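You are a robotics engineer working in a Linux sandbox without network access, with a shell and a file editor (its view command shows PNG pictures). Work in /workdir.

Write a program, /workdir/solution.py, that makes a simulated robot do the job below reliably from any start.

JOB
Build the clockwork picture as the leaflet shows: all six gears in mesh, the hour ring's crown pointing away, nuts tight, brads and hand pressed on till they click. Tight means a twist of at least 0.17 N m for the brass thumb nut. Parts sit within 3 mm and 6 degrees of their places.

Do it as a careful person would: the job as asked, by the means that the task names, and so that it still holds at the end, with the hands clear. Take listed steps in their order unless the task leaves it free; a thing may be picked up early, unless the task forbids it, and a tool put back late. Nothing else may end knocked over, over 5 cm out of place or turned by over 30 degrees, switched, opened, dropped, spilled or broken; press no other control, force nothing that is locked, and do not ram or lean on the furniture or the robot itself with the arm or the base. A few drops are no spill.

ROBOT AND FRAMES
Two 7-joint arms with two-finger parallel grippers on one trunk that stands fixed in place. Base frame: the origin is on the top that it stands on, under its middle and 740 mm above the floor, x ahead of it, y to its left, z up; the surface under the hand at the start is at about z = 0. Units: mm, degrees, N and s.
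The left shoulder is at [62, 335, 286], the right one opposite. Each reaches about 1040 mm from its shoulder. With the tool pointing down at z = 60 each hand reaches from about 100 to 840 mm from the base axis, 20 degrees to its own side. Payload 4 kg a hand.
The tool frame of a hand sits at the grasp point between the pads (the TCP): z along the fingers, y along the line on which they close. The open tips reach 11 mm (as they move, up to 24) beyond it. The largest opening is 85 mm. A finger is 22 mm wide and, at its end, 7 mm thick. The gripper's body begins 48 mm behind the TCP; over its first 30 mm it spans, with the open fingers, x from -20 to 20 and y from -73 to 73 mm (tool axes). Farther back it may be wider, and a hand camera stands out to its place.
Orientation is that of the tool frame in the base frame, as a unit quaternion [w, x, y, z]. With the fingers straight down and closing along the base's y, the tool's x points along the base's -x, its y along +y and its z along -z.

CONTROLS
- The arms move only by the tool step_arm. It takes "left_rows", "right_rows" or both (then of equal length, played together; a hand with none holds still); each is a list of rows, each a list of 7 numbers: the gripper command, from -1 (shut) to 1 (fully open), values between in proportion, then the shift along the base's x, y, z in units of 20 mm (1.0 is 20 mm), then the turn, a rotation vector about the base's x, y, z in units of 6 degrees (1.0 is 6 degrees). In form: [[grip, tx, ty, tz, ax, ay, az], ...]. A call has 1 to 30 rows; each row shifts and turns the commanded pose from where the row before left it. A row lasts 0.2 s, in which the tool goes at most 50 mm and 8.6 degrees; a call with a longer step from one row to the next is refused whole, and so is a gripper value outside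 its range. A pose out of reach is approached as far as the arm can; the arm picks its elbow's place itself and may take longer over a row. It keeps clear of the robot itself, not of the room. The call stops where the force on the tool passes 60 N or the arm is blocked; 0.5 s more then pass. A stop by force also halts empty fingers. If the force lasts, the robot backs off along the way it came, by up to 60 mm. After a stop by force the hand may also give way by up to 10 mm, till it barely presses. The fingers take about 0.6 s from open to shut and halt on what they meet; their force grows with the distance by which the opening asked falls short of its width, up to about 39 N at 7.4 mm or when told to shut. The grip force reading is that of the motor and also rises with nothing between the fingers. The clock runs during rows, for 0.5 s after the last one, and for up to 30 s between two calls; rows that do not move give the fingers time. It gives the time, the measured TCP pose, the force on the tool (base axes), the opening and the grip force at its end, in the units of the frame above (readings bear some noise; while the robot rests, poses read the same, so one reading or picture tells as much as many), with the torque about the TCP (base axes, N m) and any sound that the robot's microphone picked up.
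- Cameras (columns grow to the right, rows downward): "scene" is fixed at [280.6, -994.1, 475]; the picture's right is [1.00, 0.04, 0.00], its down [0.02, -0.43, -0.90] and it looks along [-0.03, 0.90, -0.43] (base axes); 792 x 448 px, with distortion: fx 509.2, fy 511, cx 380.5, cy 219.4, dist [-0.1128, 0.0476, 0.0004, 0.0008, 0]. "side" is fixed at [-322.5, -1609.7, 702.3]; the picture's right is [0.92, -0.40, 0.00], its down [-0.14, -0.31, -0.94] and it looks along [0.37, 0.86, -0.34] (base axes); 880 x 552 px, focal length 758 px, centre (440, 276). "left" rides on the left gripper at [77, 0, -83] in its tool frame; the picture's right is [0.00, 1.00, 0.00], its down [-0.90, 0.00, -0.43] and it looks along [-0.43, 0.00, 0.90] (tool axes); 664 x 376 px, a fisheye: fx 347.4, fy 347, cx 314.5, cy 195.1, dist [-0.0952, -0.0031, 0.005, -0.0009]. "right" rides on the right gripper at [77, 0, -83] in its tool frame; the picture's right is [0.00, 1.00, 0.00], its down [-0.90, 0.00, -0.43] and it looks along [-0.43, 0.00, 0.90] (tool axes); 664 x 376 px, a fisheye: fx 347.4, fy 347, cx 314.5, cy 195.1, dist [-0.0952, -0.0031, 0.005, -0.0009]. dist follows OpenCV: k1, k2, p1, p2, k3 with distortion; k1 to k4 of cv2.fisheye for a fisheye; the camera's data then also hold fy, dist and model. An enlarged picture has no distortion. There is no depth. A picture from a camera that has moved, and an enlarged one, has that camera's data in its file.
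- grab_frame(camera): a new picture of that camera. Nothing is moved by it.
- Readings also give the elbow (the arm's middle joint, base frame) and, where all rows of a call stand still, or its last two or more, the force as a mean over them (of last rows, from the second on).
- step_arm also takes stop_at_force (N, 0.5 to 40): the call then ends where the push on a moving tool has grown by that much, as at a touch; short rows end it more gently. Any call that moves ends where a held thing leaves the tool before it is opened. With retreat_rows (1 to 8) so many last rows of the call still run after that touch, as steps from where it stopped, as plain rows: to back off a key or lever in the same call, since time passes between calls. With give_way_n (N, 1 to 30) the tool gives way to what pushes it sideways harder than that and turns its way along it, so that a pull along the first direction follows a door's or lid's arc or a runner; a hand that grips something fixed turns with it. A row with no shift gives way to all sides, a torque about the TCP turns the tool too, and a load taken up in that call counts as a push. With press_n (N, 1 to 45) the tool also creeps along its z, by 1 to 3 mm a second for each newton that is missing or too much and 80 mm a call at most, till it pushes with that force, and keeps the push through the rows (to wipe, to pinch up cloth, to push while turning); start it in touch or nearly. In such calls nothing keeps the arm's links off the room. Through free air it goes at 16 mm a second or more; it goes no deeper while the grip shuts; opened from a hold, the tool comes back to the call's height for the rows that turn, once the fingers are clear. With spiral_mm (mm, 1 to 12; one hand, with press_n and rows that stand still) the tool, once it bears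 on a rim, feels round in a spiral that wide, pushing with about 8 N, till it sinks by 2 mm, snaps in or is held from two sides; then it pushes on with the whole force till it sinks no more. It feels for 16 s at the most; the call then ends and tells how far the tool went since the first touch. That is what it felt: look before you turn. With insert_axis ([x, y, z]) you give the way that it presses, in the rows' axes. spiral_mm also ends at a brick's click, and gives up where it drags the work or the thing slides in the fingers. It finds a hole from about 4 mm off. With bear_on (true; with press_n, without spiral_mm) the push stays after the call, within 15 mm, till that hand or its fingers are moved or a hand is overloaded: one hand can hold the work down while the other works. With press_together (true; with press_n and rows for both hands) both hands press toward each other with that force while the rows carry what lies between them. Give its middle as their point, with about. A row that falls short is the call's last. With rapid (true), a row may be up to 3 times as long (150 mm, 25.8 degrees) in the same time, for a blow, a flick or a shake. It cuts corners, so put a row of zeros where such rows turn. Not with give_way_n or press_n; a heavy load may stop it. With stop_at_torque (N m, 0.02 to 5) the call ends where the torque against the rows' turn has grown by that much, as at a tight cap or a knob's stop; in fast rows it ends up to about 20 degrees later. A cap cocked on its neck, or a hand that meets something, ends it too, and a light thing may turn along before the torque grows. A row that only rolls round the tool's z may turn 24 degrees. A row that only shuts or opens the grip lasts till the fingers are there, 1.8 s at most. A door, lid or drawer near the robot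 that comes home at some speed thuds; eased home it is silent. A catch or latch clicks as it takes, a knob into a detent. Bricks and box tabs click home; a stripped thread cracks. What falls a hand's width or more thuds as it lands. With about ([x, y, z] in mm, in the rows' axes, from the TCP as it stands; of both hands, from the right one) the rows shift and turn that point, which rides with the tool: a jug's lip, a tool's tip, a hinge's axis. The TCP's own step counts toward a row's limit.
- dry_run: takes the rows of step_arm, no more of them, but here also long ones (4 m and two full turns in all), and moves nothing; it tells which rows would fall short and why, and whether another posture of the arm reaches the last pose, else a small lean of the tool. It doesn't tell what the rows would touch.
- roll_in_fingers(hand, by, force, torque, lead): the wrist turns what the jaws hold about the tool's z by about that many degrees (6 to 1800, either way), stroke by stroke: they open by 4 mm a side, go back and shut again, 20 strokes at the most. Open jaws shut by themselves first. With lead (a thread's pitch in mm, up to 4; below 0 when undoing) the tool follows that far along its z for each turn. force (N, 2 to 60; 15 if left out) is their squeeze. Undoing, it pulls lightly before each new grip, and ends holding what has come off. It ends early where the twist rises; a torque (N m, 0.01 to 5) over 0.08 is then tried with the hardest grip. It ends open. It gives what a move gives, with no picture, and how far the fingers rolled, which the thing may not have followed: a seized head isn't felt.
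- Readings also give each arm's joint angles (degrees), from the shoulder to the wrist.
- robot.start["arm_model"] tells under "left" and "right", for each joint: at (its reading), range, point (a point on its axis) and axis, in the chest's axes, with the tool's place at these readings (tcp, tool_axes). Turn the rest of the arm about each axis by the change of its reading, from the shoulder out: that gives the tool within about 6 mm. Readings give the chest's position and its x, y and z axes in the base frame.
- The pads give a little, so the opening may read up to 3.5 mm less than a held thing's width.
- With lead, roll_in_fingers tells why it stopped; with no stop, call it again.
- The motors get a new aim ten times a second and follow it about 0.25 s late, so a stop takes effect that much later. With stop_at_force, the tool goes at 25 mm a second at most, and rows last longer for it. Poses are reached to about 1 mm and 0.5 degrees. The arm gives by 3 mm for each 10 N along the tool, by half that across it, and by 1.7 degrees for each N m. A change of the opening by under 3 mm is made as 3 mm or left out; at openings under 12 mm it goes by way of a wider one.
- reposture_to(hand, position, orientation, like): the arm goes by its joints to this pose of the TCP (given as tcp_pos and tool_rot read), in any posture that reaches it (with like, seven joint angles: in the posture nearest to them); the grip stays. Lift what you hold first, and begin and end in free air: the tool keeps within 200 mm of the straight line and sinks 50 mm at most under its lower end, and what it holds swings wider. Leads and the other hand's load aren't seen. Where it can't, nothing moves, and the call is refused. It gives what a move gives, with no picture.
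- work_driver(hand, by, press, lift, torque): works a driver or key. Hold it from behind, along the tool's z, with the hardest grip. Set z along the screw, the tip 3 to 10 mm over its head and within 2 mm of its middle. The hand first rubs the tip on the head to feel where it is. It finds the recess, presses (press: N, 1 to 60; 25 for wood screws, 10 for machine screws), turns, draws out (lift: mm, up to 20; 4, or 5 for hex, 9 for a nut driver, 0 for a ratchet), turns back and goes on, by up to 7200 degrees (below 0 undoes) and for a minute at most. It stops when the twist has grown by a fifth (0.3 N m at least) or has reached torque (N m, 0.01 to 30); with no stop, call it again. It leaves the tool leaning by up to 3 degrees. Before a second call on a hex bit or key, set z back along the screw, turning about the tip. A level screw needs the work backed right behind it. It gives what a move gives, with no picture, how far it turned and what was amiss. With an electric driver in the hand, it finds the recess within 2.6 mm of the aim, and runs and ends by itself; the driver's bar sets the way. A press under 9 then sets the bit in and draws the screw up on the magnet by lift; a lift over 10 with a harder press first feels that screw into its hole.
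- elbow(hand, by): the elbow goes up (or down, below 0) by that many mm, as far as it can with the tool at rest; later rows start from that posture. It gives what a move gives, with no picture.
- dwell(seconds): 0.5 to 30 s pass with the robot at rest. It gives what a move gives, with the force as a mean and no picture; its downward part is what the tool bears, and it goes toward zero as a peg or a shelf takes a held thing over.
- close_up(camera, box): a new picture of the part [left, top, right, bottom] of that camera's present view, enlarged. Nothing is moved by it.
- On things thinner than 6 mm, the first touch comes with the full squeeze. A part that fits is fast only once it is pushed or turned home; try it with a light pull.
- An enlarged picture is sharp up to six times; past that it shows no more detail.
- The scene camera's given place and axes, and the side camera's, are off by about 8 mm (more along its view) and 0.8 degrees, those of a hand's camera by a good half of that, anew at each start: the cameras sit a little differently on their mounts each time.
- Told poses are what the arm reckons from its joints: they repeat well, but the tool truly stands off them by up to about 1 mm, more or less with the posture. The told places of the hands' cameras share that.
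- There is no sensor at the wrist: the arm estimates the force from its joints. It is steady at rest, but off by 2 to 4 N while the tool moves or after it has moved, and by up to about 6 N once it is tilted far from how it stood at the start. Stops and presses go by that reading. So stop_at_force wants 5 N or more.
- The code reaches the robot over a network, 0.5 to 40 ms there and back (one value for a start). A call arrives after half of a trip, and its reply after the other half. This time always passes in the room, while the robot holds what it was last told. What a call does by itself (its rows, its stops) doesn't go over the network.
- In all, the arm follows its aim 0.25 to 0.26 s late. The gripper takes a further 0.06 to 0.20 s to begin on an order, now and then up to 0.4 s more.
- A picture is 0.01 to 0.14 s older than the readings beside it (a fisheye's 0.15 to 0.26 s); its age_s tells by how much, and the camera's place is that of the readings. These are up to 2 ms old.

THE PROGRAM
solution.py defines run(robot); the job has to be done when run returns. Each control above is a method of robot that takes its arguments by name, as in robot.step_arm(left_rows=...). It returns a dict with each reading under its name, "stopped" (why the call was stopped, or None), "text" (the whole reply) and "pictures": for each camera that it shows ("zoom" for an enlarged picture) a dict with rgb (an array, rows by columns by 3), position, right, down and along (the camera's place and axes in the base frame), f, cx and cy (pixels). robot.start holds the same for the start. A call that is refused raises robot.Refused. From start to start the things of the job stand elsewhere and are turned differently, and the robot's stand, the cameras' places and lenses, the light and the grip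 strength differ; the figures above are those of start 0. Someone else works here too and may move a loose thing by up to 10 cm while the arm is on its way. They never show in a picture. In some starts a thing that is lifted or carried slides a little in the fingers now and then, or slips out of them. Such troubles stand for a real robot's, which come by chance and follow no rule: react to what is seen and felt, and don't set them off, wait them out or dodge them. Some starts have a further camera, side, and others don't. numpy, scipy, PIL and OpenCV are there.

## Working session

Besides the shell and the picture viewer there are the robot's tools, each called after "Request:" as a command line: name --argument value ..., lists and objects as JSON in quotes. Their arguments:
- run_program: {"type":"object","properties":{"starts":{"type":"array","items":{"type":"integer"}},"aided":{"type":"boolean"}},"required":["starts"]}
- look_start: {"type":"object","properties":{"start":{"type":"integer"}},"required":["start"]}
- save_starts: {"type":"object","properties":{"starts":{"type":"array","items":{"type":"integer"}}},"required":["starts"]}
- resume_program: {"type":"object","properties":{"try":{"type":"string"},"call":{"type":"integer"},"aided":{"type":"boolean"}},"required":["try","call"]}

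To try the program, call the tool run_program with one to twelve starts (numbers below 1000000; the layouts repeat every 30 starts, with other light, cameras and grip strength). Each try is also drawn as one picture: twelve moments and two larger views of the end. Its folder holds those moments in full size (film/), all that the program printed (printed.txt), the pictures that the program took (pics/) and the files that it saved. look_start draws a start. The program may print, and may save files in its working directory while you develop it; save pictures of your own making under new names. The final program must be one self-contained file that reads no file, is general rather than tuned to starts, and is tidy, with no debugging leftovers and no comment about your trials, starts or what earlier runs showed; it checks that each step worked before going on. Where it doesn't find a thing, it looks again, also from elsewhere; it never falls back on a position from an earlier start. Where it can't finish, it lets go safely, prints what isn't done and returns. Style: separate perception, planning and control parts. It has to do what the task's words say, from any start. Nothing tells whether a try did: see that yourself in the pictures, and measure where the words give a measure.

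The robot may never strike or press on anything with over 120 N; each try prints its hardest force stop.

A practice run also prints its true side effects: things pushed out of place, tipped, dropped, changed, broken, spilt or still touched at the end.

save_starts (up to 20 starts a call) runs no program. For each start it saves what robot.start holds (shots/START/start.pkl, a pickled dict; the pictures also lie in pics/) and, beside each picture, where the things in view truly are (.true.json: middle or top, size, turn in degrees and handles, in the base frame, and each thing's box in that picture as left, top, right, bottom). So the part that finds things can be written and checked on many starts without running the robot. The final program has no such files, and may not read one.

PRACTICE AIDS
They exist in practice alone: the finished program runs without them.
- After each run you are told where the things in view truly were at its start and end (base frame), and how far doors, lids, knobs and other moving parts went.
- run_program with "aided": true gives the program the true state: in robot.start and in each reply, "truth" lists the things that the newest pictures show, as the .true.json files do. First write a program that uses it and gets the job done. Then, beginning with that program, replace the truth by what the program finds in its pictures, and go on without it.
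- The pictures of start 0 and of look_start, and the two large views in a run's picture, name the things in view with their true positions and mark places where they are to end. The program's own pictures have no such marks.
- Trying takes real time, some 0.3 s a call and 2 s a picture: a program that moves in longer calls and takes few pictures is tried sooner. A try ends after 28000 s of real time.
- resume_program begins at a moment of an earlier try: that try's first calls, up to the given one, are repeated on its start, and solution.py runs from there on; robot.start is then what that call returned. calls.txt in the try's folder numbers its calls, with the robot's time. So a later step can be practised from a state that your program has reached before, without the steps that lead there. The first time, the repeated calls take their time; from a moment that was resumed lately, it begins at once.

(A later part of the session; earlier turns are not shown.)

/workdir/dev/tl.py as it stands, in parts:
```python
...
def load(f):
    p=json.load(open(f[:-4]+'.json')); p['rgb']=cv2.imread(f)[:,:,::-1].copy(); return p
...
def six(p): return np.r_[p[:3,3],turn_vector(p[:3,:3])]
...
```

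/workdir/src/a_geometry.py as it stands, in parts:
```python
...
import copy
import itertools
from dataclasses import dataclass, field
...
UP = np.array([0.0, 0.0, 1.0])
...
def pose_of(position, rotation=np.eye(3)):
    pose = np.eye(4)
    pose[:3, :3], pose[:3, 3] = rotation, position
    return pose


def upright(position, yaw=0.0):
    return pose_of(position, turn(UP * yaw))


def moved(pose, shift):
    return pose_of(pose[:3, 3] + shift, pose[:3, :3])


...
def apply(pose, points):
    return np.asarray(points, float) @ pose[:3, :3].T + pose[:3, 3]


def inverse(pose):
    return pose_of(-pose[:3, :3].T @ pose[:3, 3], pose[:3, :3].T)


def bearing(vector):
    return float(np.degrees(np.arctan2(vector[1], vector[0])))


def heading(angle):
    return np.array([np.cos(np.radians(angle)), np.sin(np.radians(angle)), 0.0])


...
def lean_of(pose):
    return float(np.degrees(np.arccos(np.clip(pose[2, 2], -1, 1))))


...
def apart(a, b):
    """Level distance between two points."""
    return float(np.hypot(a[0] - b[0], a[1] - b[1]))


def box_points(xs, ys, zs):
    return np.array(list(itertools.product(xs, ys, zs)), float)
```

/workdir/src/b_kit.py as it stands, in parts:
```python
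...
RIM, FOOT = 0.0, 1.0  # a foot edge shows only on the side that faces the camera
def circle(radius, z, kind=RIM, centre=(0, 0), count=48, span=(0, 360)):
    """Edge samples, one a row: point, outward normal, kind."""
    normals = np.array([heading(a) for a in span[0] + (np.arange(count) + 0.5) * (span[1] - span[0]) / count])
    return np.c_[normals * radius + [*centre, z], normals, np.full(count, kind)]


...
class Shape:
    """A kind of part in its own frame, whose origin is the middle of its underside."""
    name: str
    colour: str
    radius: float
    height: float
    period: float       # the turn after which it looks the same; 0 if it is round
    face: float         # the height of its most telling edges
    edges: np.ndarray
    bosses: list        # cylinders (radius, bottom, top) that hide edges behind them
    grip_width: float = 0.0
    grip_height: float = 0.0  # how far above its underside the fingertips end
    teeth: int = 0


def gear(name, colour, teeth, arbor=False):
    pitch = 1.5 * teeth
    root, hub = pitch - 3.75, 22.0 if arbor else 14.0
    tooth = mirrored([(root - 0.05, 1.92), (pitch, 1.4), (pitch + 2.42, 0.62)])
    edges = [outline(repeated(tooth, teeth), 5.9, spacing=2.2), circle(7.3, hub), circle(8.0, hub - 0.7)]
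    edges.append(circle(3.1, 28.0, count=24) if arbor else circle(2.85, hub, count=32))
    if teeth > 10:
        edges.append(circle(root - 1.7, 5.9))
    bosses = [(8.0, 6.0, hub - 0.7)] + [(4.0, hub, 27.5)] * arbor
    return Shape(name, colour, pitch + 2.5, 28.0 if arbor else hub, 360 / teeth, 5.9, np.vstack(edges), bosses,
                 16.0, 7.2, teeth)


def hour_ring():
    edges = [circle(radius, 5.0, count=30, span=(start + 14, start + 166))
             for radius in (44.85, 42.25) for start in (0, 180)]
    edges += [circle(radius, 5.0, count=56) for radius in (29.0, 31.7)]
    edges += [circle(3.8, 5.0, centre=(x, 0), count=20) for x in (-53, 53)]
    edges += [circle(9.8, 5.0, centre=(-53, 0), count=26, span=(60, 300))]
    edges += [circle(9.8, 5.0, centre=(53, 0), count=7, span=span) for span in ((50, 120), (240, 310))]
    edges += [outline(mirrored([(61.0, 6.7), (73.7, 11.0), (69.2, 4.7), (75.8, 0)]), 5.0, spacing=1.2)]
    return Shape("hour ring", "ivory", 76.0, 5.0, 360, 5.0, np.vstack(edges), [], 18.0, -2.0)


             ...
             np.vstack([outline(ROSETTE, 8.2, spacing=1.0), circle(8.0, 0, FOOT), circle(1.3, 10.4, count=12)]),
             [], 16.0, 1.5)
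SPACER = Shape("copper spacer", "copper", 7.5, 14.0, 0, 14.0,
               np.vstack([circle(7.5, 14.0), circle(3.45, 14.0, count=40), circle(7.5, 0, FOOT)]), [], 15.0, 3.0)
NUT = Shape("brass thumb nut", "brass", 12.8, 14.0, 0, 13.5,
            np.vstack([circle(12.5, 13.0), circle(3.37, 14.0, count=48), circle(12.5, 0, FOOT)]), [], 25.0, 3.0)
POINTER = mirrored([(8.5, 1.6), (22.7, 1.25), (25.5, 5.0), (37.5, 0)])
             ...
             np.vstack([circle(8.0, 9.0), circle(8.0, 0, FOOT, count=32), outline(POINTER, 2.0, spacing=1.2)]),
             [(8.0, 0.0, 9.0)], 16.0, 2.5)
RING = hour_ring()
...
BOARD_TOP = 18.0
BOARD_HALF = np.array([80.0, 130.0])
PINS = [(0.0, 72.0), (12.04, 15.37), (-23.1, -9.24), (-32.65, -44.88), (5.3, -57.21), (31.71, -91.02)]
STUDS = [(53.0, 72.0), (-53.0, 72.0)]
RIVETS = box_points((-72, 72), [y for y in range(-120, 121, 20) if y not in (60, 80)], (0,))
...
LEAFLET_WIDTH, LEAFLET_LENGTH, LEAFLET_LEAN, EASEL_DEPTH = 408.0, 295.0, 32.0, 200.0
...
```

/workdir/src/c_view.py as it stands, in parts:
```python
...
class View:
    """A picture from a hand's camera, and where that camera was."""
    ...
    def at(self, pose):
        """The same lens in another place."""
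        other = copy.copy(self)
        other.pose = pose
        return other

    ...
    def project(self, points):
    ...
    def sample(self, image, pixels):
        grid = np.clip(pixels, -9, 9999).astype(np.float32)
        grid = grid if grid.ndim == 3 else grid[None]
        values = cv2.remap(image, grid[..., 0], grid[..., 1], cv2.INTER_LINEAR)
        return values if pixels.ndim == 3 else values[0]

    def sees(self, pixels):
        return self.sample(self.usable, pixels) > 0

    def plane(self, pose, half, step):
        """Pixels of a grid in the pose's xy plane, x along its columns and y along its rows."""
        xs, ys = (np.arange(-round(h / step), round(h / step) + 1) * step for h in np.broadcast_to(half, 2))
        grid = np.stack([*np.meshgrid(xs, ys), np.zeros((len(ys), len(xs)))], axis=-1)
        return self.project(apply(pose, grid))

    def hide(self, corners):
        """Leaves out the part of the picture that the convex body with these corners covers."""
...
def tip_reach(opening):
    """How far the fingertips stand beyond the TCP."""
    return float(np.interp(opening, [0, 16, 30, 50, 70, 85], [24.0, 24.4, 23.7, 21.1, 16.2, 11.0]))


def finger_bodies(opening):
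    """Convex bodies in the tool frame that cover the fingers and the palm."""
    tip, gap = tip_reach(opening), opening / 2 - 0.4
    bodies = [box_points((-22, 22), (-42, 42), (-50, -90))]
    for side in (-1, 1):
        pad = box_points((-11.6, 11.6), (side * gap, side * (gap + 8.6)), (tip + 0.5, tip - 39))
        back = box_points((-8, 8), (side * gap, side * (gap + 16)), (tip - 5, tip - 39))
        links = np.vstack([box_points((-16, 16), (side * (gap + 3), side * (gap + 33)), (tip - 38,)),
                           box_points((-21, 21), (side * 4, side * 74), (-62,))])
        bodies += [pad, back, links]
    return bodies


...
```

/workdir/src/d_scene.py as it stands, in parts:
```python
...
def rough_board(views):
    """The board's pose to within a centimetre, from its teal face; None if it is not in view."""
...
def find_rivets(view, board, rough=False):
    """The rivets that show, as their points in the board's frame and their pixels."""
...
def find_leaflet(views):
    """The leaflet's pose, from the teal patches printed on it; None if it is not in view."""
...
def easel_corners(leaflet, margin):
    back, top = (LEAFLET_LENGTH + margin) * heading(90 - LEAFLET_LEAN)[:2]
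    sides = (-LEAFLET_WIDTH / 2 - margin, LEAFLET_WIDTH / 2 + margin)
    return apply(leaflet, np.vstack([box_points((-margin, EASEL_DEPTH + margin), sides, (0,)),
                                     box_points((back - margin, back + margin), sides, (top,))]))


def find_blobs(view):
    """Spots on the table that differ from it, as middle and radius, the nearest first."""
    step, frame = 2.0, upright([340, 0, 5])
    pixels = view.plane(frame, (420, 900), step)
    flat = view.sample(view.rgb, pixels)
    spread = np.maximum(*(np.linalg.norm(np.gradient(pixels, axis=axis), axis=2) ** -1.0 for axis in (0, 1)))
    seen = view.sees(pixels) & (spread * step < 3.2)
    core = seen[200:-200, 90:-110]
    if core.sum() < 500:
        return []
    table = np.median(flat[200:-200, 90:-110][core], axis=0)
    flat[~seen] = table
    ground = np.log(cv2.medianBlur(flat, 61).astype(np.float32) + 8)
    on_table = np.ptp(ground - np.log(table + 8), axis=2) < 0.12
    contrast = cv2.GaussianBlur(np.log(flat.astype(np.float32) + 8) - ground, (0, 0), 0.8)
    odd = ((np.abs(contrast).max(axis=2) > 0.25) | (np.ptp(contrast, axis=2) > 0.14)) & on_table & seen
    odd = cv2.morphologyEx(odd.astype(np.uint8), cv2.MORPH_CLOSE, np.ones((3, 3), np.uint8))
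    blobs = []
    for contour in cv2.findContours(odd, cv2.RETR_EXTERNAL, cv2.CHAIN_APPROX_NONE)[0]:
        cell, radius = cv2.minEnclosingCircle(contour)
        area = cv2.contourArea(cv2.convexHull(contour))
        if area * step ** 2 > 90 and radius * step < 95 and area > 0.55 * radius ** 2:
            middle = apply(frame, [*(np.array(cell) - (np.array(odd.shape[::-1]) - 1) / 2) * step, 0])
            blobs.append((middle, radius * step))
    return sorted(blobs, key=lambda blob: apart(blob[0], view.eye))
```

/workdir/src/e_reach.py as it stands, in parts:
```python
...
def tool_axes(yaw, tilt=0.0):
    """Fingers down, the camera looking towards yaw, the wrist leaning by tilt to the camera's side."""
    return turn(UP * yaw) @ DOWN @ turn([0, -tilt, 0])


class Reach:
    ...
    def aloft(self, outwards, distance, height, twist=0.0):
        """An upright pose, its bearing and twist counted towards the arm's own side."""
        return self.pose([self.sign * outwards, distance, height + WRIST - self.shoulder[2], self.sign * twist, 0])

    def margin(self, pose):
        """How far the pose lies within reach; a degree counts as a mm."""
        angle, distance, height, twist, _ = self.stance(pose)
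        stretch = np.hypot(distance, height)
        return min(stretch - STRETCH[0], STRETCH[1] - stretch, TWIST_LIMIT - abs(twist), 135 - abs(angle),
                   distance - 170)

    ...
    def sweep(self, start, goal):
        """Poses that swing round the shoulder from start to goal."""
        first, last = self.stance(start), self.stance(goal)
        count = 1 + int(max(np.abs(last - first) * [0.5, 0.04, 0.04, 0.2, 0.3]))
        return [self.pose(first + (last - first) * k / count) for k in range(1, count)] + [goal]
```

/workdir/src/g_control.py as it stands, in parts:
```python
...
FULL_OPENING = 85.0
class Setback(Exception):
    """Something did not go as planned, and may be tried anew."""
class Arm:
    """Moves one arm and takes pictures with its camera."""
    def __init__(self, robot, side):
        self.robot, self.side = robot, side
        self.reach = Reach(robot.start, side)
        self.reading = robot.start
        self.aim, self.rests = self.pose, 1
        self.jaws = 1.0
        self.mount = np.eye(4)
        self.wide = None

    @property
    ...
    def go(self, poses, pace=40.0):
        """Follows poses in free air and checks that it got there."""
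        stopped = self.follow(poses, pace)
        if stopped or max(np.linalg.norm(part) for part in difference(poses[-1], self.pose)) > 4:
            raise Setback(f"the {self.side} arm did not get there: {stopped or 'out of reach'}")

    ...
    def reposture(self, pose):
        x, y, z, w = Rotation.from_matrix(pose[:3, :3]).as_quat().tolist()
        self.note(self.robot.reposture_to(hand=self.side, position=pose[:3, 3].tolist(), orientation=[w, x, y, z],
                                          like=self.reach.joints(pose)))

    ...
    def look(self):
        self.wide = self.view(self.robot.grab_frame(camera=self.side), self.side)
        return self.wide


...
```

View /workdir/pics/m.png

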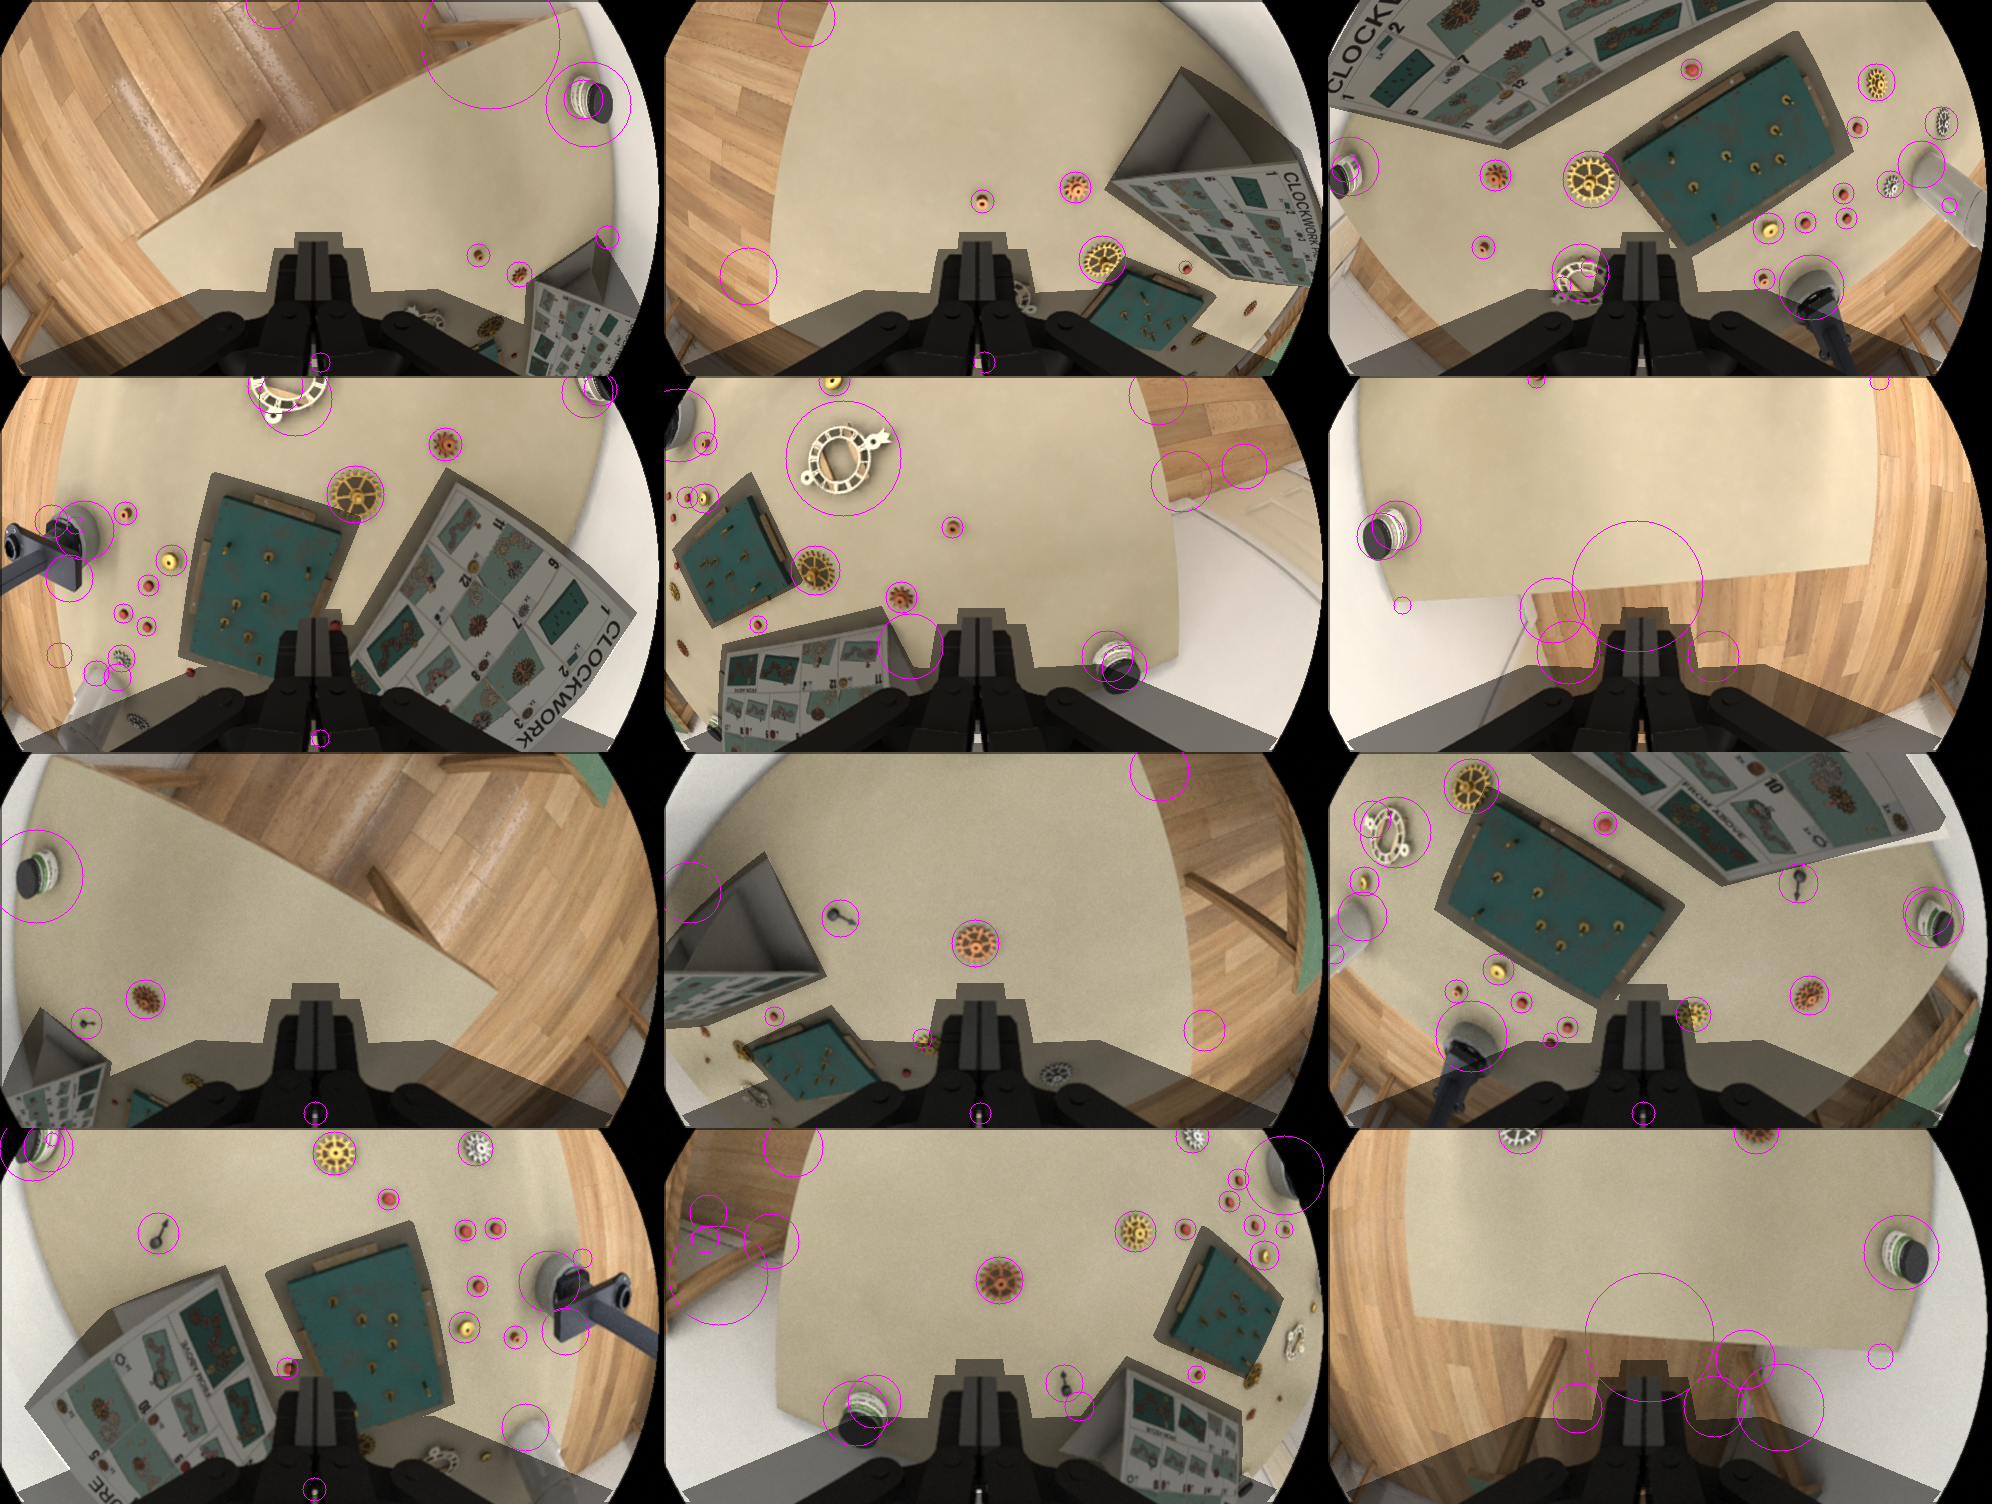

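```bash
cd /workdir && python3 - <<'E'
s=open('src/d_scene.py').read()
i=s.index('def find_blobs')
s=s[:i]+'''def find_blobs(view):
    """Spots on the table that differ from it, as middle and radius, the nearest first."""
    step, frame = 2.0, upright([340, 0, 5])
    pixels = view.plane(frame, (420, 900), step)
    flat = view.sample(view.rgb, pixels)
    sharpness = np.minimum(*(np.linalg.norm(np.gradient(pixels, axis=axis), axis=2) for axis in (0, 1))) / step
    seen = view.sees(pixels) & (sharpness > 0.33)
    core = (slice(150, -150), slice(70, -90))
    if seen[core].sum() < 500:
        return []
    table = np.median(flat[core][seen[core]], axis=0)
    flat[~seen] = table
    colour = cv2.GaussianBlur(np.log(flat.astype(np.float32) + 8), (0, 0), 0.8)
    contrast = colour - np.log(cv2.medianBlur(flat, 61).astype(np.float32) + 8)
    odd = ((np.abs(contrast).max(axis=2) > 0.25) | (np.ptp(contrast, axis=2) > 0.14)) & seen
    odd = cv2.morphologyEx(odd.astype(np.uint8), cv2.MORPH_CLOSE, np.ones((3, 3), np.uint8))
    bare = (np.ptp(colour - np.log(table + 8), axis=2) < 0.12) & (odd == 0)
    blobs = []
    for contour in cv2.findContours(odd, cv2.RETR_EXTERNAL, cv2.CHAIN_APPROX_NONE)[0]:
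        cell, radius = cv2.minEnclosingCircle(contour)
        area = cv2.contourArea(cv2.convexHull(contour))
        if area * step ** 2 < 90 or radius * step > 95 or area < 0.55 * radius ** 2:
            continue
        around = (cv2.circle(np.zeros_like(odd), np.round(cell).astype(int), int(radius) + 5, 1, 3) > 0) & seen
        if bare[around].sum() > 0.65 * around.sum():
            middle = apply(frame, [*(np.array(cell) - (np.array(odd.shape[::-1]) - 1) / 2) * step, 0])
            blobs.append((middle, radius * step))
    return sorted(blobs, key=lambda blob: apart(blob[0], view.eye))
'''
open('src/d_scene.py','w').write(s)

s=open('src/c_view.py').read()
s=s.replace("bodies = [box_points((-22, 22), (-42, 42), (-50, -90))]","bodies = [box_points((-22, 22), (-42, 42), (-50, -90)), box_points((-12, 12), (-12, 12), (-30, -60))]")
open('src/c_view.py','w').write(s)

s=open('src/a_geometry.py').read()
s=s.replace('''def box_points(xs, ys, zs):
    return np.array(list(itertools.product(xs, ys, zs)), float)
''','''def box_points(xs, ys, zs):
    return np.array(list(itertools.product(xs, ys, zs)), float)


def drum_points(centre, radius, bottom, top):
    return np.array([heading(angle) * radius + [*centre[:2], z] for angle in range(0, 360, 30) for z in (bottom, top)])
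''')
open('src/a_geometry.py','w').write(s)

s=open('src/b_kit.py').read()
s=s.replace('''    bosses: list        # cylinders (radius, bottom, top) that hide edges behind them
''','''    bosses: list        # cylinders (radius, bottom, top) that hide edges behind them
    posts: list         # upright cylinders (x, y, radius, top) that together cover it
''')
s=s.replace('''    return Shape(name, colour, pitch + 2.5, 28.0 if arbor else hub, 360 / teeth, 5.9, np.vstack(edges), bosses,
                 16.0, 7.2, teeth)''','''    height = 28.0 if arbor else hub
    return Shape(name, colour, pitch + 2.5, height, 360 / teeth, 5.9, np.vstack(edges), bosses,
                 [(0, 0, pitch + 2.5, 6.0), (0, 0, 8.0, height)], 16.0, 7.2, teeth)''')
s=s.replace('''    return Shape("hour ring", "ivory", 76.0, 5.0, 360, 5.0, np.vstack(edges), [], 18.0, -2.0)''','''    posts = [(0, 0, 45.0, 5.0), (-53, 0, 10.0, 5.0), (53, 0, 10.0, 5.0), (66, 0, 13.0, 5.0)]
    return Shape("hour ring", "ivory", 76.0, 5.0, 360, 5.0, np.vstack(edges), [], posts, 18.0, -2.0)''')
s=s.replace('''             [], 16.0, 1.5)''','''             [], [(0, 0, 8.3, 11.0)], 16.0, 1.5)''')
s=s.replace('''circle(7.5, 0, FOOT)]), [], 15.0, 3.0)''','''circle(7.5, 0, FOOT)]),
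               [], [(0, 0, 7.5, 14.0)], 15.0, 3.0)''')
s=s.replace('''circle(12.5, 0, FOOT)]), [], 25.0, 3.0)''','''circle(12.5, 4.0, FOOT)]),
            [], [(0, 0, 12.8, 14.0)], 25.0, 3.0)''')
s=s.replace('''[(8.0, 0.0, 9.0)], 16.0, 2.5)''','''[(8.0, 0.0, 9.0)], [(0, 0, 8.0, 11.0), (16, 0, 8.0, 2.0), (30, 0, 8.0, 2.0)], 16.0, 2.5)''')
open('src/b_kit.py','w').write(s)

s=open('src/g_control.py').read()
s=s.replace('''        self.wide = None
''','''        self.lens = self.look()
        self.seat = inverse(self.pose) @ self.lens.told
''')
s=s.replace('''        self.wide = self.view(self.robot.grab_frame(camera=self.side), self.side)
        return self.wide
''','''        return self.view(self.robot.grab_frame(camera=self.side), self.side)

    def look_at(self, points):
        """An enlarged picture of as much of these points as is in view."""
        pixels = self.lens.at(self.pose @ self.seat @ self.mount).project(points)
        size = np.array(self.lens.rgb.shape[1::-1])
        low, high = (np.clip(corner, 0, size) for corner in (pixels.min(axis=0) - 6, pixels.max(axis=0) + 6))
        if min(high - low) < 16:
            raise Setback(f"the {self.side} camera does not face what it should see")
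        half = np.maximum((high - low) / 2, 40)
        middle = np.clip((high + low) / 2, half, size - half)
        box = np.round([*(middle - half), *(middle + half)]).astype(int).tolist()
        return self.view(self.robot.close_up(camera=self.side, box=box), "zoom")
''')
open('src/g_control.py','w').write(s)
E
cat > src/f_plan.py <<'E'

@dataclass(eq=False)
class Part:
    shape: Shape
    pose: np.ndarray
    fitted: bool = False
    refused: list = field(default_factory=list)  # tool poses from which it could not be taken

    def posts(self):
        posts = np.array(self.shape.posts, float)
        tops = apply(self.pose, posts[:, [0, 1, 3]])
        return np.c_[tops[:, :2], posts[:, 2], tops[:, 2] + posts[:, 2] * np.sin(np.radians(lean_of(self.pose)))]


@functools.lru_cache
def hand_balls(opening):
    """Balls (x, y, z, radius) in the tool frame that cover a hand, its camera and its wrist."""
    tip, gap = tip_reach(opening), opening / 2
    balls = [(0, 0, -85, 40), (0, 0, -130, 42), (87, 0, -92, 22), (55, 0, -110, 18), (-58, 0, -97, 22),
             (55, 20, -157, 32), (55, -20, -157, 32)] + [(0, 0, -z, 50) for z in range(180, 331, 50)]
    for side in (-1, 1):
        points = [box_points(np.linspace(-11, 11, 7), side * (gap + np.array([0, 3.5, 7])), (tip,)),
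                  box_points((-8, 0, 8), side * (gap + np.array([11, 15])), (tip - 5,)),
                  box_points((-11, 11), side * (gap + np.array([0, 7])), (tip - 12, tip - 25))]
        balls += [(*point, 0) for point in np.vstack(points)]
        balls += [(0, side * (gap + 16), tip - 52, 19), (0, side * 52, -65, 24)]
    return np.array(balls, float)


class Table:
    """What is known to stand on the table."""

    def __init__(self, shoulders):
        self.board = self.leaflet = None
        self.parts, self.strays = [], []
        self.frame = [(*shoulder[:2], 54.0, 350.0) for shoulder in shoulders]
        self.frame += [(0, 0, 48.0, 105.0), (42, 0, 36.0, 105.0), (0, 0, 30.0, 900.0)]

    def spot(self, point, height):
        """The pose on the board at this point of it and this height above the table."""
        return self.board @ upright([*point, height - BOARD_TOP])

    def loose(self, shape):
        return [part for part in self.parts if part.shape is shape and not part.fitted]

    def posts(self, but=None):
        rows = self.frame + self.strays
        if self.board is not None:
            rows += [(*self.spot(pin, 0)[:2, 3], 3.0, 41.0) for pin in PINS]
            rows += [(*self.spot(stud, 0)[:2, 3], 3.5, 50.0) for stud in STUDS]
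        return np.vstack([rows] + [part.posts() for part in self.parts if part is not but])

    def bodies(self):
        """The corners of convex bodies that cover all of it."""
        bodies = [drum_points((x, y), radius + 2, 0, min(top, 300)) for x, y, radius, top in self.posts()]
        xs, ys = np.outer(BOARD_HALF + 13, (-1, 1))
        return bodies + [apply(self.board, box_points(xs, ys, (-BOARD_TOP, 0))), easel_corners(self.leaflet, 6)]

    def room(self, balls, posts):
        """The smallest sideways gap between these balls and anything that reaches up to them."""
        low = balls[:, 2] - balls[:, 3]
        gaps = np.linalg.norm(balls[:, None, :2] - posts[:, :2], axis=2) - posts[:, 2] - balls[:, 3:]
        room = np.min(gaps, where=low[:, None] < posts[:, 3] + 0.5, initial=999.0)
        if self.board is not None:
            gaps = (np.abs(apply(inverse(self.board), balls[:, :3])[:, :2]) - BOARD_HALF - 11).max(axis=1)
            room = np.min(gaps - balls[:, 3], where=low < BOARD_TOP + 0.5, initial=room)
        if self.leaflet is not None:
            x, y, z = apply(inverse(self.leaflet), balls[:, :3]).T
            cos, sin = heading(LEAFLET_LEAN)[:2]
            gaps = np.max([z * sin - x * cos, np.abs(y) - LEAFLET_WIDTH / 2, z - LEAFLET_LENGTH * cos,
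                           x - EASEL_DEPTH], axis=0)
            room = min(room, (gaps - balls[:, 3]).min() - 6)
        return room

    def hand_room(self, pose, opening, posts):
        balls = hand_balls(round(opening))
        return self.room(np.c_[apply(pose, balls[:, :3]), balls[:, 3]], posts)


def route(reach, table, start, goal, opening, load=None):
    """Poses that lead from start to goal within reach and clear of everything; None if there are none."""
    posts = table.posts(but=load) + [0, 0, 0, 12]
    wanted = min(15.0, *(table.hand_room(pose, opening, posts) - 1 for pose in (start, goal)))
    for height, distance in itertools.product((0, 100, 220, 340), (999, 420, 320, 260)):
        vias = []
        for pose in (start, goal):
            stance = reach.stance(moved(pose, UP * max(height - pose[2, 3], 0)))
            vias.append(reach.pose([stance[0], min(stance[1], distance), *stance[2:]]))
        stops = [start, *vias, goal]
        poses = [pose for a, b in zip(stops, stops[1:]) for pose in reach.sweep(a, b)]
        if all(table.hand_room(pose, opening, posts) >= wanted and reach.margin(pose) > -6 for pose in poses):
            return poses
    return None
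E
sed -i 's/^import itertools$/import functools\nimport itertools/' src/a_geometry.py
cat > src/h_job.py <<'E'

# ======================================================================== the job

SAFE_HEIGHT = 335.0
# Bearing, distance, height and twist of the poses from which an arm looks over the table.
OVERVIEWS = [(-30, 320, SAFE_HEIGHT, 140), (-35, 430, SAFE_HEIGHT, 0), (-55, 330, SAFE_HEIGHT, 120)]
SURVEYS = [(-62, 330, 250, 20), (-30, 300, 250, 110), (15, 330, SAFE_HEIGHT, 140), (15, 430, SAFE_HEIGHT, 0),
           (50, 290, 230, 0), (-20, 290, 230, 0)]


class Builder:
    def __init__(self, robot):
        self.arms = [Arm(robot, side) for side in ("left", "right")]
        self.table = Table([arm.reach.shoulder for arm in self.arms])
        self.busy = None

    def travel(self, arm, goal, load=None):
        if self.busy not in (None, arm):
            self.park(self.busy)
        self.busy = arm
        poses = route(arm.reach, self.table, arm.aim, goal, max(arm.opening, (arm.jaws + 1) * FULL_OPENING / 2), load)
        if poses is None:
            raise Setback(f"the {arm.side} arm has no clear way")
        arm.go(poses)

    def park(self, arm):
        self.travel(arm, arm.reach.aloft(50, 330, SAFE_HEIGHT, np.clip(arm.reach.stance(arm.aim)[3] * arm.reach.sign, -90, 90)))
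        self.busy = None

    def get_ready(self):
        for arm in self.arms:
            arm.go([moved(arm.aim, UP * max(SAFE_HEIGHT + 25 - arm.aim[2, 3], 1))])
        for arm in self.arms:
            arm.reposture(arm.reach.aloft(5, 330, SAFE_HEIGHT + 25))
            self.park(arm)

    def find_fixtures(self):
        views = []
        for arm in self.arms:
            for stance in OVERVIEWS:
                self.travel(arm, arm.reach.aloft(*stance))
                views.append(arm.look())
            if self.table.board is None:
                self.table.board = rough_board(views)
                self.table.leaflet, score = find_leaflet(views)
                print("leaflet", six(self.table.leaflet), score)
            self.calibrate(arm)
            for view in views[-len(OVERVIEWS):]:
                view.pose = view.told @ arm.mount
            self.survey(arm)
        self.table.leaflet, score = find_leaflet(views)
        print("leaflet", six(self.table.leaflet), score)
        LOG.append(("leaflet", views, self.table.leaflet))

    def calibrate(self, arm):
        board, sightings = self.table.board, []
        for twist, height in ((130, 200), (45, 115), (-45, 200), (-130, 115)):
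            outward = bearing(board[:3, 3] - arm.reach.shoulder)
            yaw = outward + 180 + arm.reach.sign * twist
            place = board[:3, 3] + heading(yaw) * (55 - 0.25 * height) + UP * (height - BOARD_TOP)
            stance = arm.reach.stance(pose_of(place, tool_axes(yaw)))
            stance[1] = np.clip(stance[1], 255, 660)
            self.travel(arm, arm.reach.pose(stance))
            view = arm.look_at(apply(board, RIVETS * 1.15))
            points, pixels = find_rivets(view, board, rough=True)
            print("rivets", len(points), view.rgb.shape)
            if len(points) >= 7:
                sightings.append((view, points, pixels))
        arm.mount, self.table.board, error = calibrate(sightings, board)
        LOG.append(("cal", sightings, board))
        print("mount", six(arm.mount), six(self.table.board), error)

    def survey(self, arm):
        for stance in SURVEYS:
            self.travel(arm, arm.reach.aloft(*stance))
            view = arm.look()
            for body in self.table.bodies():
                view.hide(body)
            blobs = find_blobs(view)
            LOG.append(("survey", view, blobs))
            for middle, radius in blobs:
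                if sum(apart(middle, entry[2]) < 15 for entry in LOG if entry[0] == "zoom") < 2:
                    LOG.append(("zoom", arm.look_at(drum_points(middle, radius + 12, 0, 20)), middle, radius))
E
cat > solution.py <<'E'
exec(open('/workdir/dev/tl.py').read())
import pickle
LOG=[]
def plain(x):
    if isinstance(x,View): return {'view':{k:v for k,v in x.__dict__.items() if k!='tone'}}
    if isinstance(x,(list,tuple)): return [plain(y) for y in x]
    return x
def run(robot):
    b=Builder(robot)
    try:
        b.get_ready(); b.find_fixtures()
    finally:
        pickle.dump(plain(LOG),open('log.pkl','wb'))
E
cat >> dev/tl.py <<'E'
def revive(x):
    if isinstance(x,dict) and 'view' in x:
        v=View.__new__(View); v.__dict__.update(x['view']); lit=v.rgb.max(axis=2)>6
        v.tone=np.sqrt(v.rgb.astype(np.float32)/np.float32(max(np.median(v.rgb[lit]),30)))*100; return v
    if isinstance(x,list): return [revive(y) for y in x]
    return x
def loadlog(run):
    import pickle
    return revive(pickle.load(open(glob.glob('/workdir/runs/%s*/log.pkl'%run)[0],'rb')))
E
```

```text
(no output)
```

Request:
run_program --starts '[6]' --aided true

```text
start 6: the program ran to its end; ended at 162 s after 141 calls; force stops 0; side effects: none; picture: runs/011_start6/film.png
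truly, at the start (base frame, mm): largest brass gear middle [393.0, 180.0, 14.0], turned 87.0 degrees; large pewter gear middle [130.0, -422.0, 7.0], turned -96.0 degrees; smallest copper gear middle [478.0, 289.0, 7.0], turned 115.0 degrees; medium brass gear middle [284.0, -259.0, 7.0], turned -104.0 degrees; small pewter gear middle [102.0, -225.0, 7.0], turned 19.0 degrees; broad copper gear middle [415.0, -400.0, 7.0], turned -42.0 degrees; copper spacer middle [97.0, 62.0, 7.0], turned -79.0 degrees; copper spacer middle [407.0, 397.0, 7.0], turned -131.0 degrees; hour ring middle [265.0, 302.0, 12.0], turned 0.0 degrees; enamel brad middle [155.0, -121.0, 6.0], turned -3.0 degrees; enamel brad middle [107.0, -113.0, 6.0], turned 136.0 degrees; enamel brad middle [242.0, -187.0, 6.0], turned -6.0 degrees; enamel brad middle [152.0, -41.0, 6.0], turned 146.0 degrees; enamel brad middle [438.0, -8.0, 6.0], turned -83.0 degrees; brass thumb nut middle [183.0, 14.0, 7.0], turned -132.0 degrees; brass thumb nut middle [159.0, 327.0, 7.0], turned -108.0 degrees
truly, at the end (base frame, mm): largest brass gear middle [393.0, 180.0, 14.0], turned 87.0 degrees; large pewter gear middle [130.0, -422.0, 7.0], turned -96.0 degrees; smallest copper gear middle [478.0, 289.0, 7.0], turned 115.0 degrees; medium brass gear middle [284.0, -259.0, 7.0], turned -104.0 degrees; small pewter gear middle [102.0, -225.0, 7.0], turned 19.0 degrees; broad copper gear middle [415.0, -400.0, 7.0], turned -42.0 degrees; copper spacer middle [97.0, 62.0, 7.0], turned -79.0 degrees; copper spacer middle [407.0, 397.0, 7.0], turned -131.0 degrees; hour ring middle [265.0, 302.0, 12.0], turned 0.0 degrees; enamel brad middle [155.0, -121.0, 6.0], turned -3.0 degrees; enamel brad middle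 [107.0, -113.0, 6.0], turned 136.0 degrees; enamel brad middle [242.0, -187.0, 6.0], turned -6.0 degrees; enamel brad middle [152.0, -41.0, 6.0], turned 146.0 degrees; enamel brad middle [438.0, -8.0, 6.0], turned -83.0 degrees; brass thumb nut middle [183.0, 14.0, 7.0], turned -132.0 degrees; brass thumb nut middle [159.0, 327.0, 7.0], turned -108.0 degrees
leaflet [475.01  36.74   0.     0.     0.    -5.  ] 0.7419579556828292
rivets 21 (664, 664, 3)
rivets 20 (664, 664, 3)
rivets 21 (664, 664, 3)
rivets 19 (664, 664, 3)
mount [  1.43  -1.38 -11.57   0.54   0.03   0.22] [314.84   0.89  18.     0.     0.     0.18] 0.0716881107537135
rivets 21 (664, 664, 3)
rivets 20 (664, 664, 3)
rivets 21 (664, 664, 3)
rivets 20 (664, 664, 3)
mount [ 0.38 -3.62  0.1  -0.09 -0.42 -0.33] [314.66   0.19  18.     0.     0.    -0.13] 0.06886477277013983
leaflet [483.98  35.96   0.     0.     0.    -5.  ] 1.6013227035142348
```

Request:
run_program --starts '[0,1,3,8]' --aided true

```text
start 0: the program ran to its end; ended at 162 s after 147 calls; force stops 0; side effects: none; picture: runs/012_start0/film.png
truly, at the start (base frame, mm): largest brass gear middle [491.0, 263.0, 14.0], turned -48.0 degrees; large pewter gear middle [414.0, -395.0, 7.0], turned -113.0 degrees; smallest copper gear middle [270.0, 344.0, 7.0], turned -70.0 degrees; medium brass gear middle [321.0, -429.0, 7.0], turned -7.0 degrees; small pewter gear middle [483.0, -475.0, 7.0], turned -10.0 degrees; broad copper gear middle [124.0, -430.0, 7.0], turned -154.0 degrees; copper spacer middle [365.0, 150.0, 7.0], turned -83.0 degrees; copper spacer middle [390.0, 238.0, 7.0], turned -120.0 degrees; hour ring middle [268.0, 202.0, 12.0], turned -1.0 degrees; enamel brad middle [243.0, -365.0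, 6.0], turned -154.0 degrees; enamel brad middle [107.0, -207.0, 6.0], turned -25.0 degrees; enamel brad middle [300.0, -287.0, 6.0], turned -11.0 degrees; enamel brad middle [195.0, -236.0, 6.0], turned -177.0 degrees; enamel brad middle [419.0, 89.0, 6.0], turned -128.0 degrees; brass thumb nut middle [154.0, -18.0, 7.0], turned -128.0 degrees; brass thumb nut middle [128.0, 163.0, 7.0], turned 22.0 degrees
truly, at the end (base frame, mm): largest brass gear middle [491.0, 263.0, 14.0], turned -48.0 degrees; large pewter gear middle [414.0, -395.0, 7.0], turned -113.0 degrees; smallest copper gear middle [270.0, 344.0, 7.0], turned -70.0 degrees; medium brass gear middle [321.0, -429.0, 7.0], turned -7.0 degrees; small pewter gear middle [483.0, -475.0, 7.0], turned -10.0 degrees; broad copper gear middle [124.0, -430.0, 7.0], turned -154.0 degrees; copper spacer middle [365.0, 150.0, 7.0], turned -83.0 degrees; copper spacer middle [390.0, 238.0, 7.0], turned -120.0 degrees; hour ring middle [268.0, 202.0, 12.0], turned -1.0 degrees; enamel brad middle [243.0, -365.0, 6.0], turned -154.0 degrees; enamel brad middle [107.0, -207.0, 6.0], turned -25.0 degrees; enamel brad middle [300.0, -287.0, 6.0], turned -11.0 degrees; enamel brad middle [195.0, -236.0, 6.0], turned -177.0 degrees; enamel brad middle [419.0, 89.0, 6.0], turned -128.0 degrees; brass thumb nut middle [154.0, -18.0, 7.0], turned -128.0 degrees; brass thumb nut middle [128.0, 163.0, 7.0], turned 22.0 degrees
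leaflet [504.31 -26.43   0.     0.     0.    -3.  ] 0.6598502488322954
rivets 21 (664, 664, 3)
rivets 20 (664, 664, 3)
rivets 21 (664, 664, 3)
rivets 20 (664, 664, 3)
mount [ 4.65 -1.09  0.93  0.3  -0.38 -0.25] [314.99 -99.4   18.     0.     0.    -0.03] 0.06785826139957352
rivets 20 (664, 664, 3)
rivets 20 (664, 664, 3)
rivets 20 (664, 664, 3)
rivets 20 (664, 664, 3)
mount [-0.74 -0.52  4.78  0.21  0.12 -0.07] [ 314.66 -100.1    18.      0.      0.      0.18] 0.06920205994082194
leaflet [504.48 -23.62   0.     0.     0.    -2.  ] 1.450439453125

start 1: the program ran to its end; ended at 159 s after 132 calls; force stops 0; side effects: none; picture: runs/012_start1/film.png
truly, at the start (base frame, mm): largest brass gear middle [428.0, 315.0, 14.0], turned -140.0 degrees; large pewter gear middle [582.0, -130.0, 7.0], turned 47.0 degrees; smallest copper gear middle [279.0, 269.0, 7.0], turned -83.0 degrees; medium brass gear middle [389.0, -339.0, 7.0], turned -51.0 degrees; small pewter gear middle [256.0, -272.0, 7.0], turned 90.0 degrees; broad copper gear middle [327.0, -115.0, 7.0], turned -92.0 degrees; copper spacer middle [117.0, 224.0, 7.0], turned 29.0 degrees; copper spacer middle [421.0, 499.0, 7.0], turned 176.0 degrees; hour ring middle [257.0, 406.0, 12.0], turned -11.0 degrees; enamel brad middle [475.0, -15.0, 6.0], turned 158.0 degrees; enamel brad middle [228.0, -394.0, 6.0], turned -7.0 degrees; enamel brad middle [251.0, -109.0, 6.0], turned -120.0 degrees; enamel brad middle [224.0, -64.0, 6.0], turned -168.0 degrees; enamel brad middle [351.0, 404.0, 6.0], turned -12.0 degrees; brass thumb nut middle [126.0, 137.0, 7.0], turned -127.0 degrees; brass thumb nut middle [403.0, 425.0, 7.0], turned 59.0 degrees
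truly, at the end (base frame, mm): largest brass gear middle [428.0, 315.0, 14.0], turned -140.0 degrees; large pewter gear middle [582.0, -130.0, 7.0], turned 47.0 degrees; smallest copper gear middle [279.0, 269.0, 7.0], turned -83.0 degrees; medium brass gear middle [389.0, -339.0, 7.0], turned -51.0 degrees; small pewter gear middle [256.0, -272.0, 7.0], turned 90.0 degrees; broad copper gear middle [327.0, -115.0, 7.0], turned -92.0 degrees; copper spacer middle [117.0, 224.0, 7.0], turned 29.0 degrees; copper spacer middle [421.0, 499.0, 7.0], turned 176.0 degrees; hour ring middle [257.0, 406.0, 12.0], turned -11.0 degrees; enamel brad middle [475.0, -15.0, 6.0], turned 158.0 degrees; enamel brad middle [228.0, -394.0, 6.0], turned -7.0 degrees; enamel brad middle [251.0, -109.0, 6.0], turned -120.0 degrees; enamel brad middle [224.0, -64.0, 6.0], turned -168.0 degrees; enamel brad middle [351.0, 404.0, 6.0], turned -12.0 degrees; brass thumb nut middle [126.0, 137.0, 7.0], turned -127.0 degrees; brass thumb nut middle [403.0, 425.0, 7.0], turned 59.0 degrees
leaflet [498. 192.   0.   0.   0.   0.] 0.8598091532751334
rivets 20 (664, 664, 3)
rivets 21 (664, 664, 3)
rivets 20 (664, 664, 3)
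rivets 20 (664, 664, 3)
mount [-0.67  5.5  -3.73 -0.11  0.48  0.18] [314.31 100.78  18.     0.     0.     0.31] 0.06461601170962868
rivets 21 (664, 664, 3)
rivets 20 (664, 664, 3)
rivets 21 (664, 664, 3)
rivets 20 (664, 664, 3)
mount [ 1.93 -0.21  6.76  0.11  0.03  0.31] [315.09 100.7   18.     0.     0.    -0.12] 0.07550382347069064
leaflet [501.78 188.79   0.     0.     0.     1.  ] 1.3996674995829625

start 3: the program ran to its end; ended at 162 s after 136 calls; force stops 0; side effects: none; picture: runs/012_start3/film.png
truly, at the start (base frame, mm): largest brass gear middle [360.0, 576.0, 14.0], turned -99.0 degrees; large pewter gear middle [208.0, -110.0, 7.0], turned -30.0 degrees; smallest copper gear middle [148.0, 310.0, 7.0], turned 157.0 degrees; medium brass gear middle [29.0, -151.0, 7.0], turned 118.0 degrees; small pewter gear middle [171.0, -280.0, 7.0], turned -78.0 degrees; broad copper gear middle [304.0, -103.0, 7.0], turned -27.0 degrees; copper spacer middle [278.0, 338.0, 7.0], turned -31.0 degrees; copper spacer middle [98.0, 402.0, 7.0], turned -4.0 degrees; hour ring middle [219.0, 451.0, 12.0], turned 2.0 degrees; enamel brad middle [279.0, -178.0, 6.0], turned -165.0 degrees; enamel brad middle [498.0, -51.0, 6.0], turned 175.0 degrees; enamel brad middle [46.0, -242.0, 6.0], turned -48.0 degrees; enamel brad middle [148.0, 22.0, 6.0], turned -15.0 degrees; enamel brad middle [325.0, 434.0, 6.0], turned 163.0 degrees; brass thumb nut middle [115.0, 137.0, 7.0], turned -94.0 degrees; brass thumb nut middle [390.0, 466.0, 7.0], turned -165.0 degrees
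truly, at the end (base frame, mm): largest brass gear middle [360.0, 576.0, 14.0], turned -99.0 degrees; large pewter gear middle [208.0, -110.0, 7.0], turned -30.0 degrees; smallest copper gear middle [148.0, 310.0, 7.0], turned 157.0 degrees; medium brass gear middle [29.0, -151.0, 7.0], turned 118.0 degrees; small pewter gear middle [171.0, -280.0, 7.0], turned -78.0 degrees; broad copper gear middle [304.0, -103.0, 7.0], turned -27.0 degrees; copper spacer middle [278.0, 338.0, 7.0], turned -31.0 degrees; copper spacer middle [98.0, 402.0, 7.0], turned -4.0 degrees; hour ring middle [219.0, 451.0, 12.0], turned 2.0 degrees; enamel brad middle [279.0, -178.0, 6.0], turned -165.0 degrees; enamel brad middle [498.0, -51.0, 6.0], turned 175.0 degrees; enamel brad middle [46.0, -242.0, 6.0], turned -48.0 degrees; enamel brad middle [148.0, 22.0, 6.0], turned -15.0 degrees; enamel brad middle [325.0, 434.0, 6.0], turned 163.0 degrees; brass thumb nut middle [115.0, 137.0, 7.0], turned -94.0 degrees; brass thumb nut middle [390.0, 466.0, 7.0], turned -165.0 degrees
leaflet [406.53 194.11   0.     0.     0.    -4.  ] 0.9411819186499111
rivets 20 (664, 664, 3)
rivets 21 (664, 664, 3)
rivets 20 (664, 664, 3)
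rivets 20 (664, 664, 3)
mount [ 6.26  0.81 -0.36  0.49 -0.09  0.06] [265.02 149.75  18.     0.     0.     0.02] 0.07435684209979884
rivets 21 (664, 664, 3)
rivets 21 (664, 664, 3)
rivets 21 (664, 664, 3)
rivets 21 (664, 664, 3)
mount [ 2.04  7.08  0.78 -0.14 -0.35 -0.21] [265.13 149.84  18.     0.     0.    -0.15] 0.07387155043851565
leaflet [409.76 194.82   0.     0.     0.    -3.  ] 1.895133868994662

start 8: the program ran to its end; ended at 162 s after 138 calls; force stops 0; side effects: none; picture: runs/012_start8/film.png
truly, at the start (base frame, mm): largest brass gear middle [461.0, 197.0, 14.0], turned 169.0 degrees; large pewter gear middle [79.0, -475.0, 7.0], turned 39.0 degrees; smallest copper gear middle [375.0, 76.0, 7.0], turned 8.0 degrees; medium brass gear middle [66.0, -174.0, 7.0], turned -175.0 degrees; small pewter gear middle [492.0, -380.0, 7.0], turned 39.0 degrees; broad copper gear middle [145.0, -181.0, 7.0], turned -174.0 degrees; copper spacer middle [463.0, -125.0, 7.0], turned 30.0 degrees; copper spacer middle [299.0, 94.0, 7.0], turned 91.0 degrees; hour ring middle [265.0, 202.0, 12.0], turned 0.0 degrees; enamel brad middle [393.0, -469.0, 6.0], turned -142.0 degrees; enamel brad middle [310.0, -380.0, 6.0], turned 11.0 degrees; enamel brad middle [279.0, -321.0, 6.0], turned 143.0 degrees; enamel brad middle [460.0, -544.0, 6.0], turned 89.0 degrees; enamel brad middle [437.0, 7.0, 6.0], turned -100.0 degrees; brass thumb nut middle [382.0, 214.0, 7.0], turned 58.0 degrees; brass thumb nut middle [161.0, 101.0, 7.0], turned -53.0 degrees
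truly, at the end (base frame, mm): largest brass gear middle [461.0, 197.0, 14.0], turned 169.0 degrees; large pewter gear middle [79.0, -475.0, 7.0], turned 39.0 degrees; smallest copper gear middle [375.0, 76.0, 7.0], turned 8.0 degrees; medium brass gear middle [66.0, -174.0, 7.0], turned -175.0 degrees; small pewter gear middle [492.0, -380.0, 7.0], turned 39.0 degrees; broad copper gear middle [145.0, -181.0, 7.0], turned -174.0 degrees; copper spacer middle [463.0, -125.0, 7.0], turned 30.0 degrees; copper spacer middle [299.0, 94.0, 7.0], turned 91.0 degrees; hour ring middle [265.0, 202.0, 12.0], turned 0.0 degrees; enamel brad middle [393.0, -469.0, 6.0], turned -142.0 degrees; enamel brad middle [310.0, -380.0, 6.0], turned 11.0 degrees; enamel brad middle [279.0, -321.0, 6.0], turned 143.0 degrees; enamel brad middle [460.0, -544.0, 6.0], turned 89.0 degrees; enamel brad middle [437.0, 7.0, 6.0], turned -100.0 degrees; brass thumb nut middle [382.0, 214.0, 7.0], turned 58.0 degrees; brass thumb nut middle [161.0, 101.0, 7.0], turned -53.0 degrees
leaflet [ 494.56 -107.33    0.      0.      0.     -2.  ] 0.6286923445840747
rivets 21 (664, 664, 3)
rivets 21 (664, 664, 3)
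rivets 21 (664, 664, 3)
rivets 20 (664, 664, 3)
mount [ 1.51 -0.56 -2.98  0.14 -0.18  0.21] [315.16 -99.96  18.     0.     0.     0.38] 0.06580400924304182
rivets 22 (664, 664, 3)
rivets 19 (664, 664, 3)
rivets 22 (664, 664, 3)
rivets 20 (664, 664, 3)
mount [-5.88 -6.84 -9.49  0.49  0.47  0.12] [315.12 -99.71  18.     0.     0.    -0.05] 0.06827021688825777
leaflet [ 494.56 -107.33    0.      0.      0.     -2.  ] 1.5029083143349644
```

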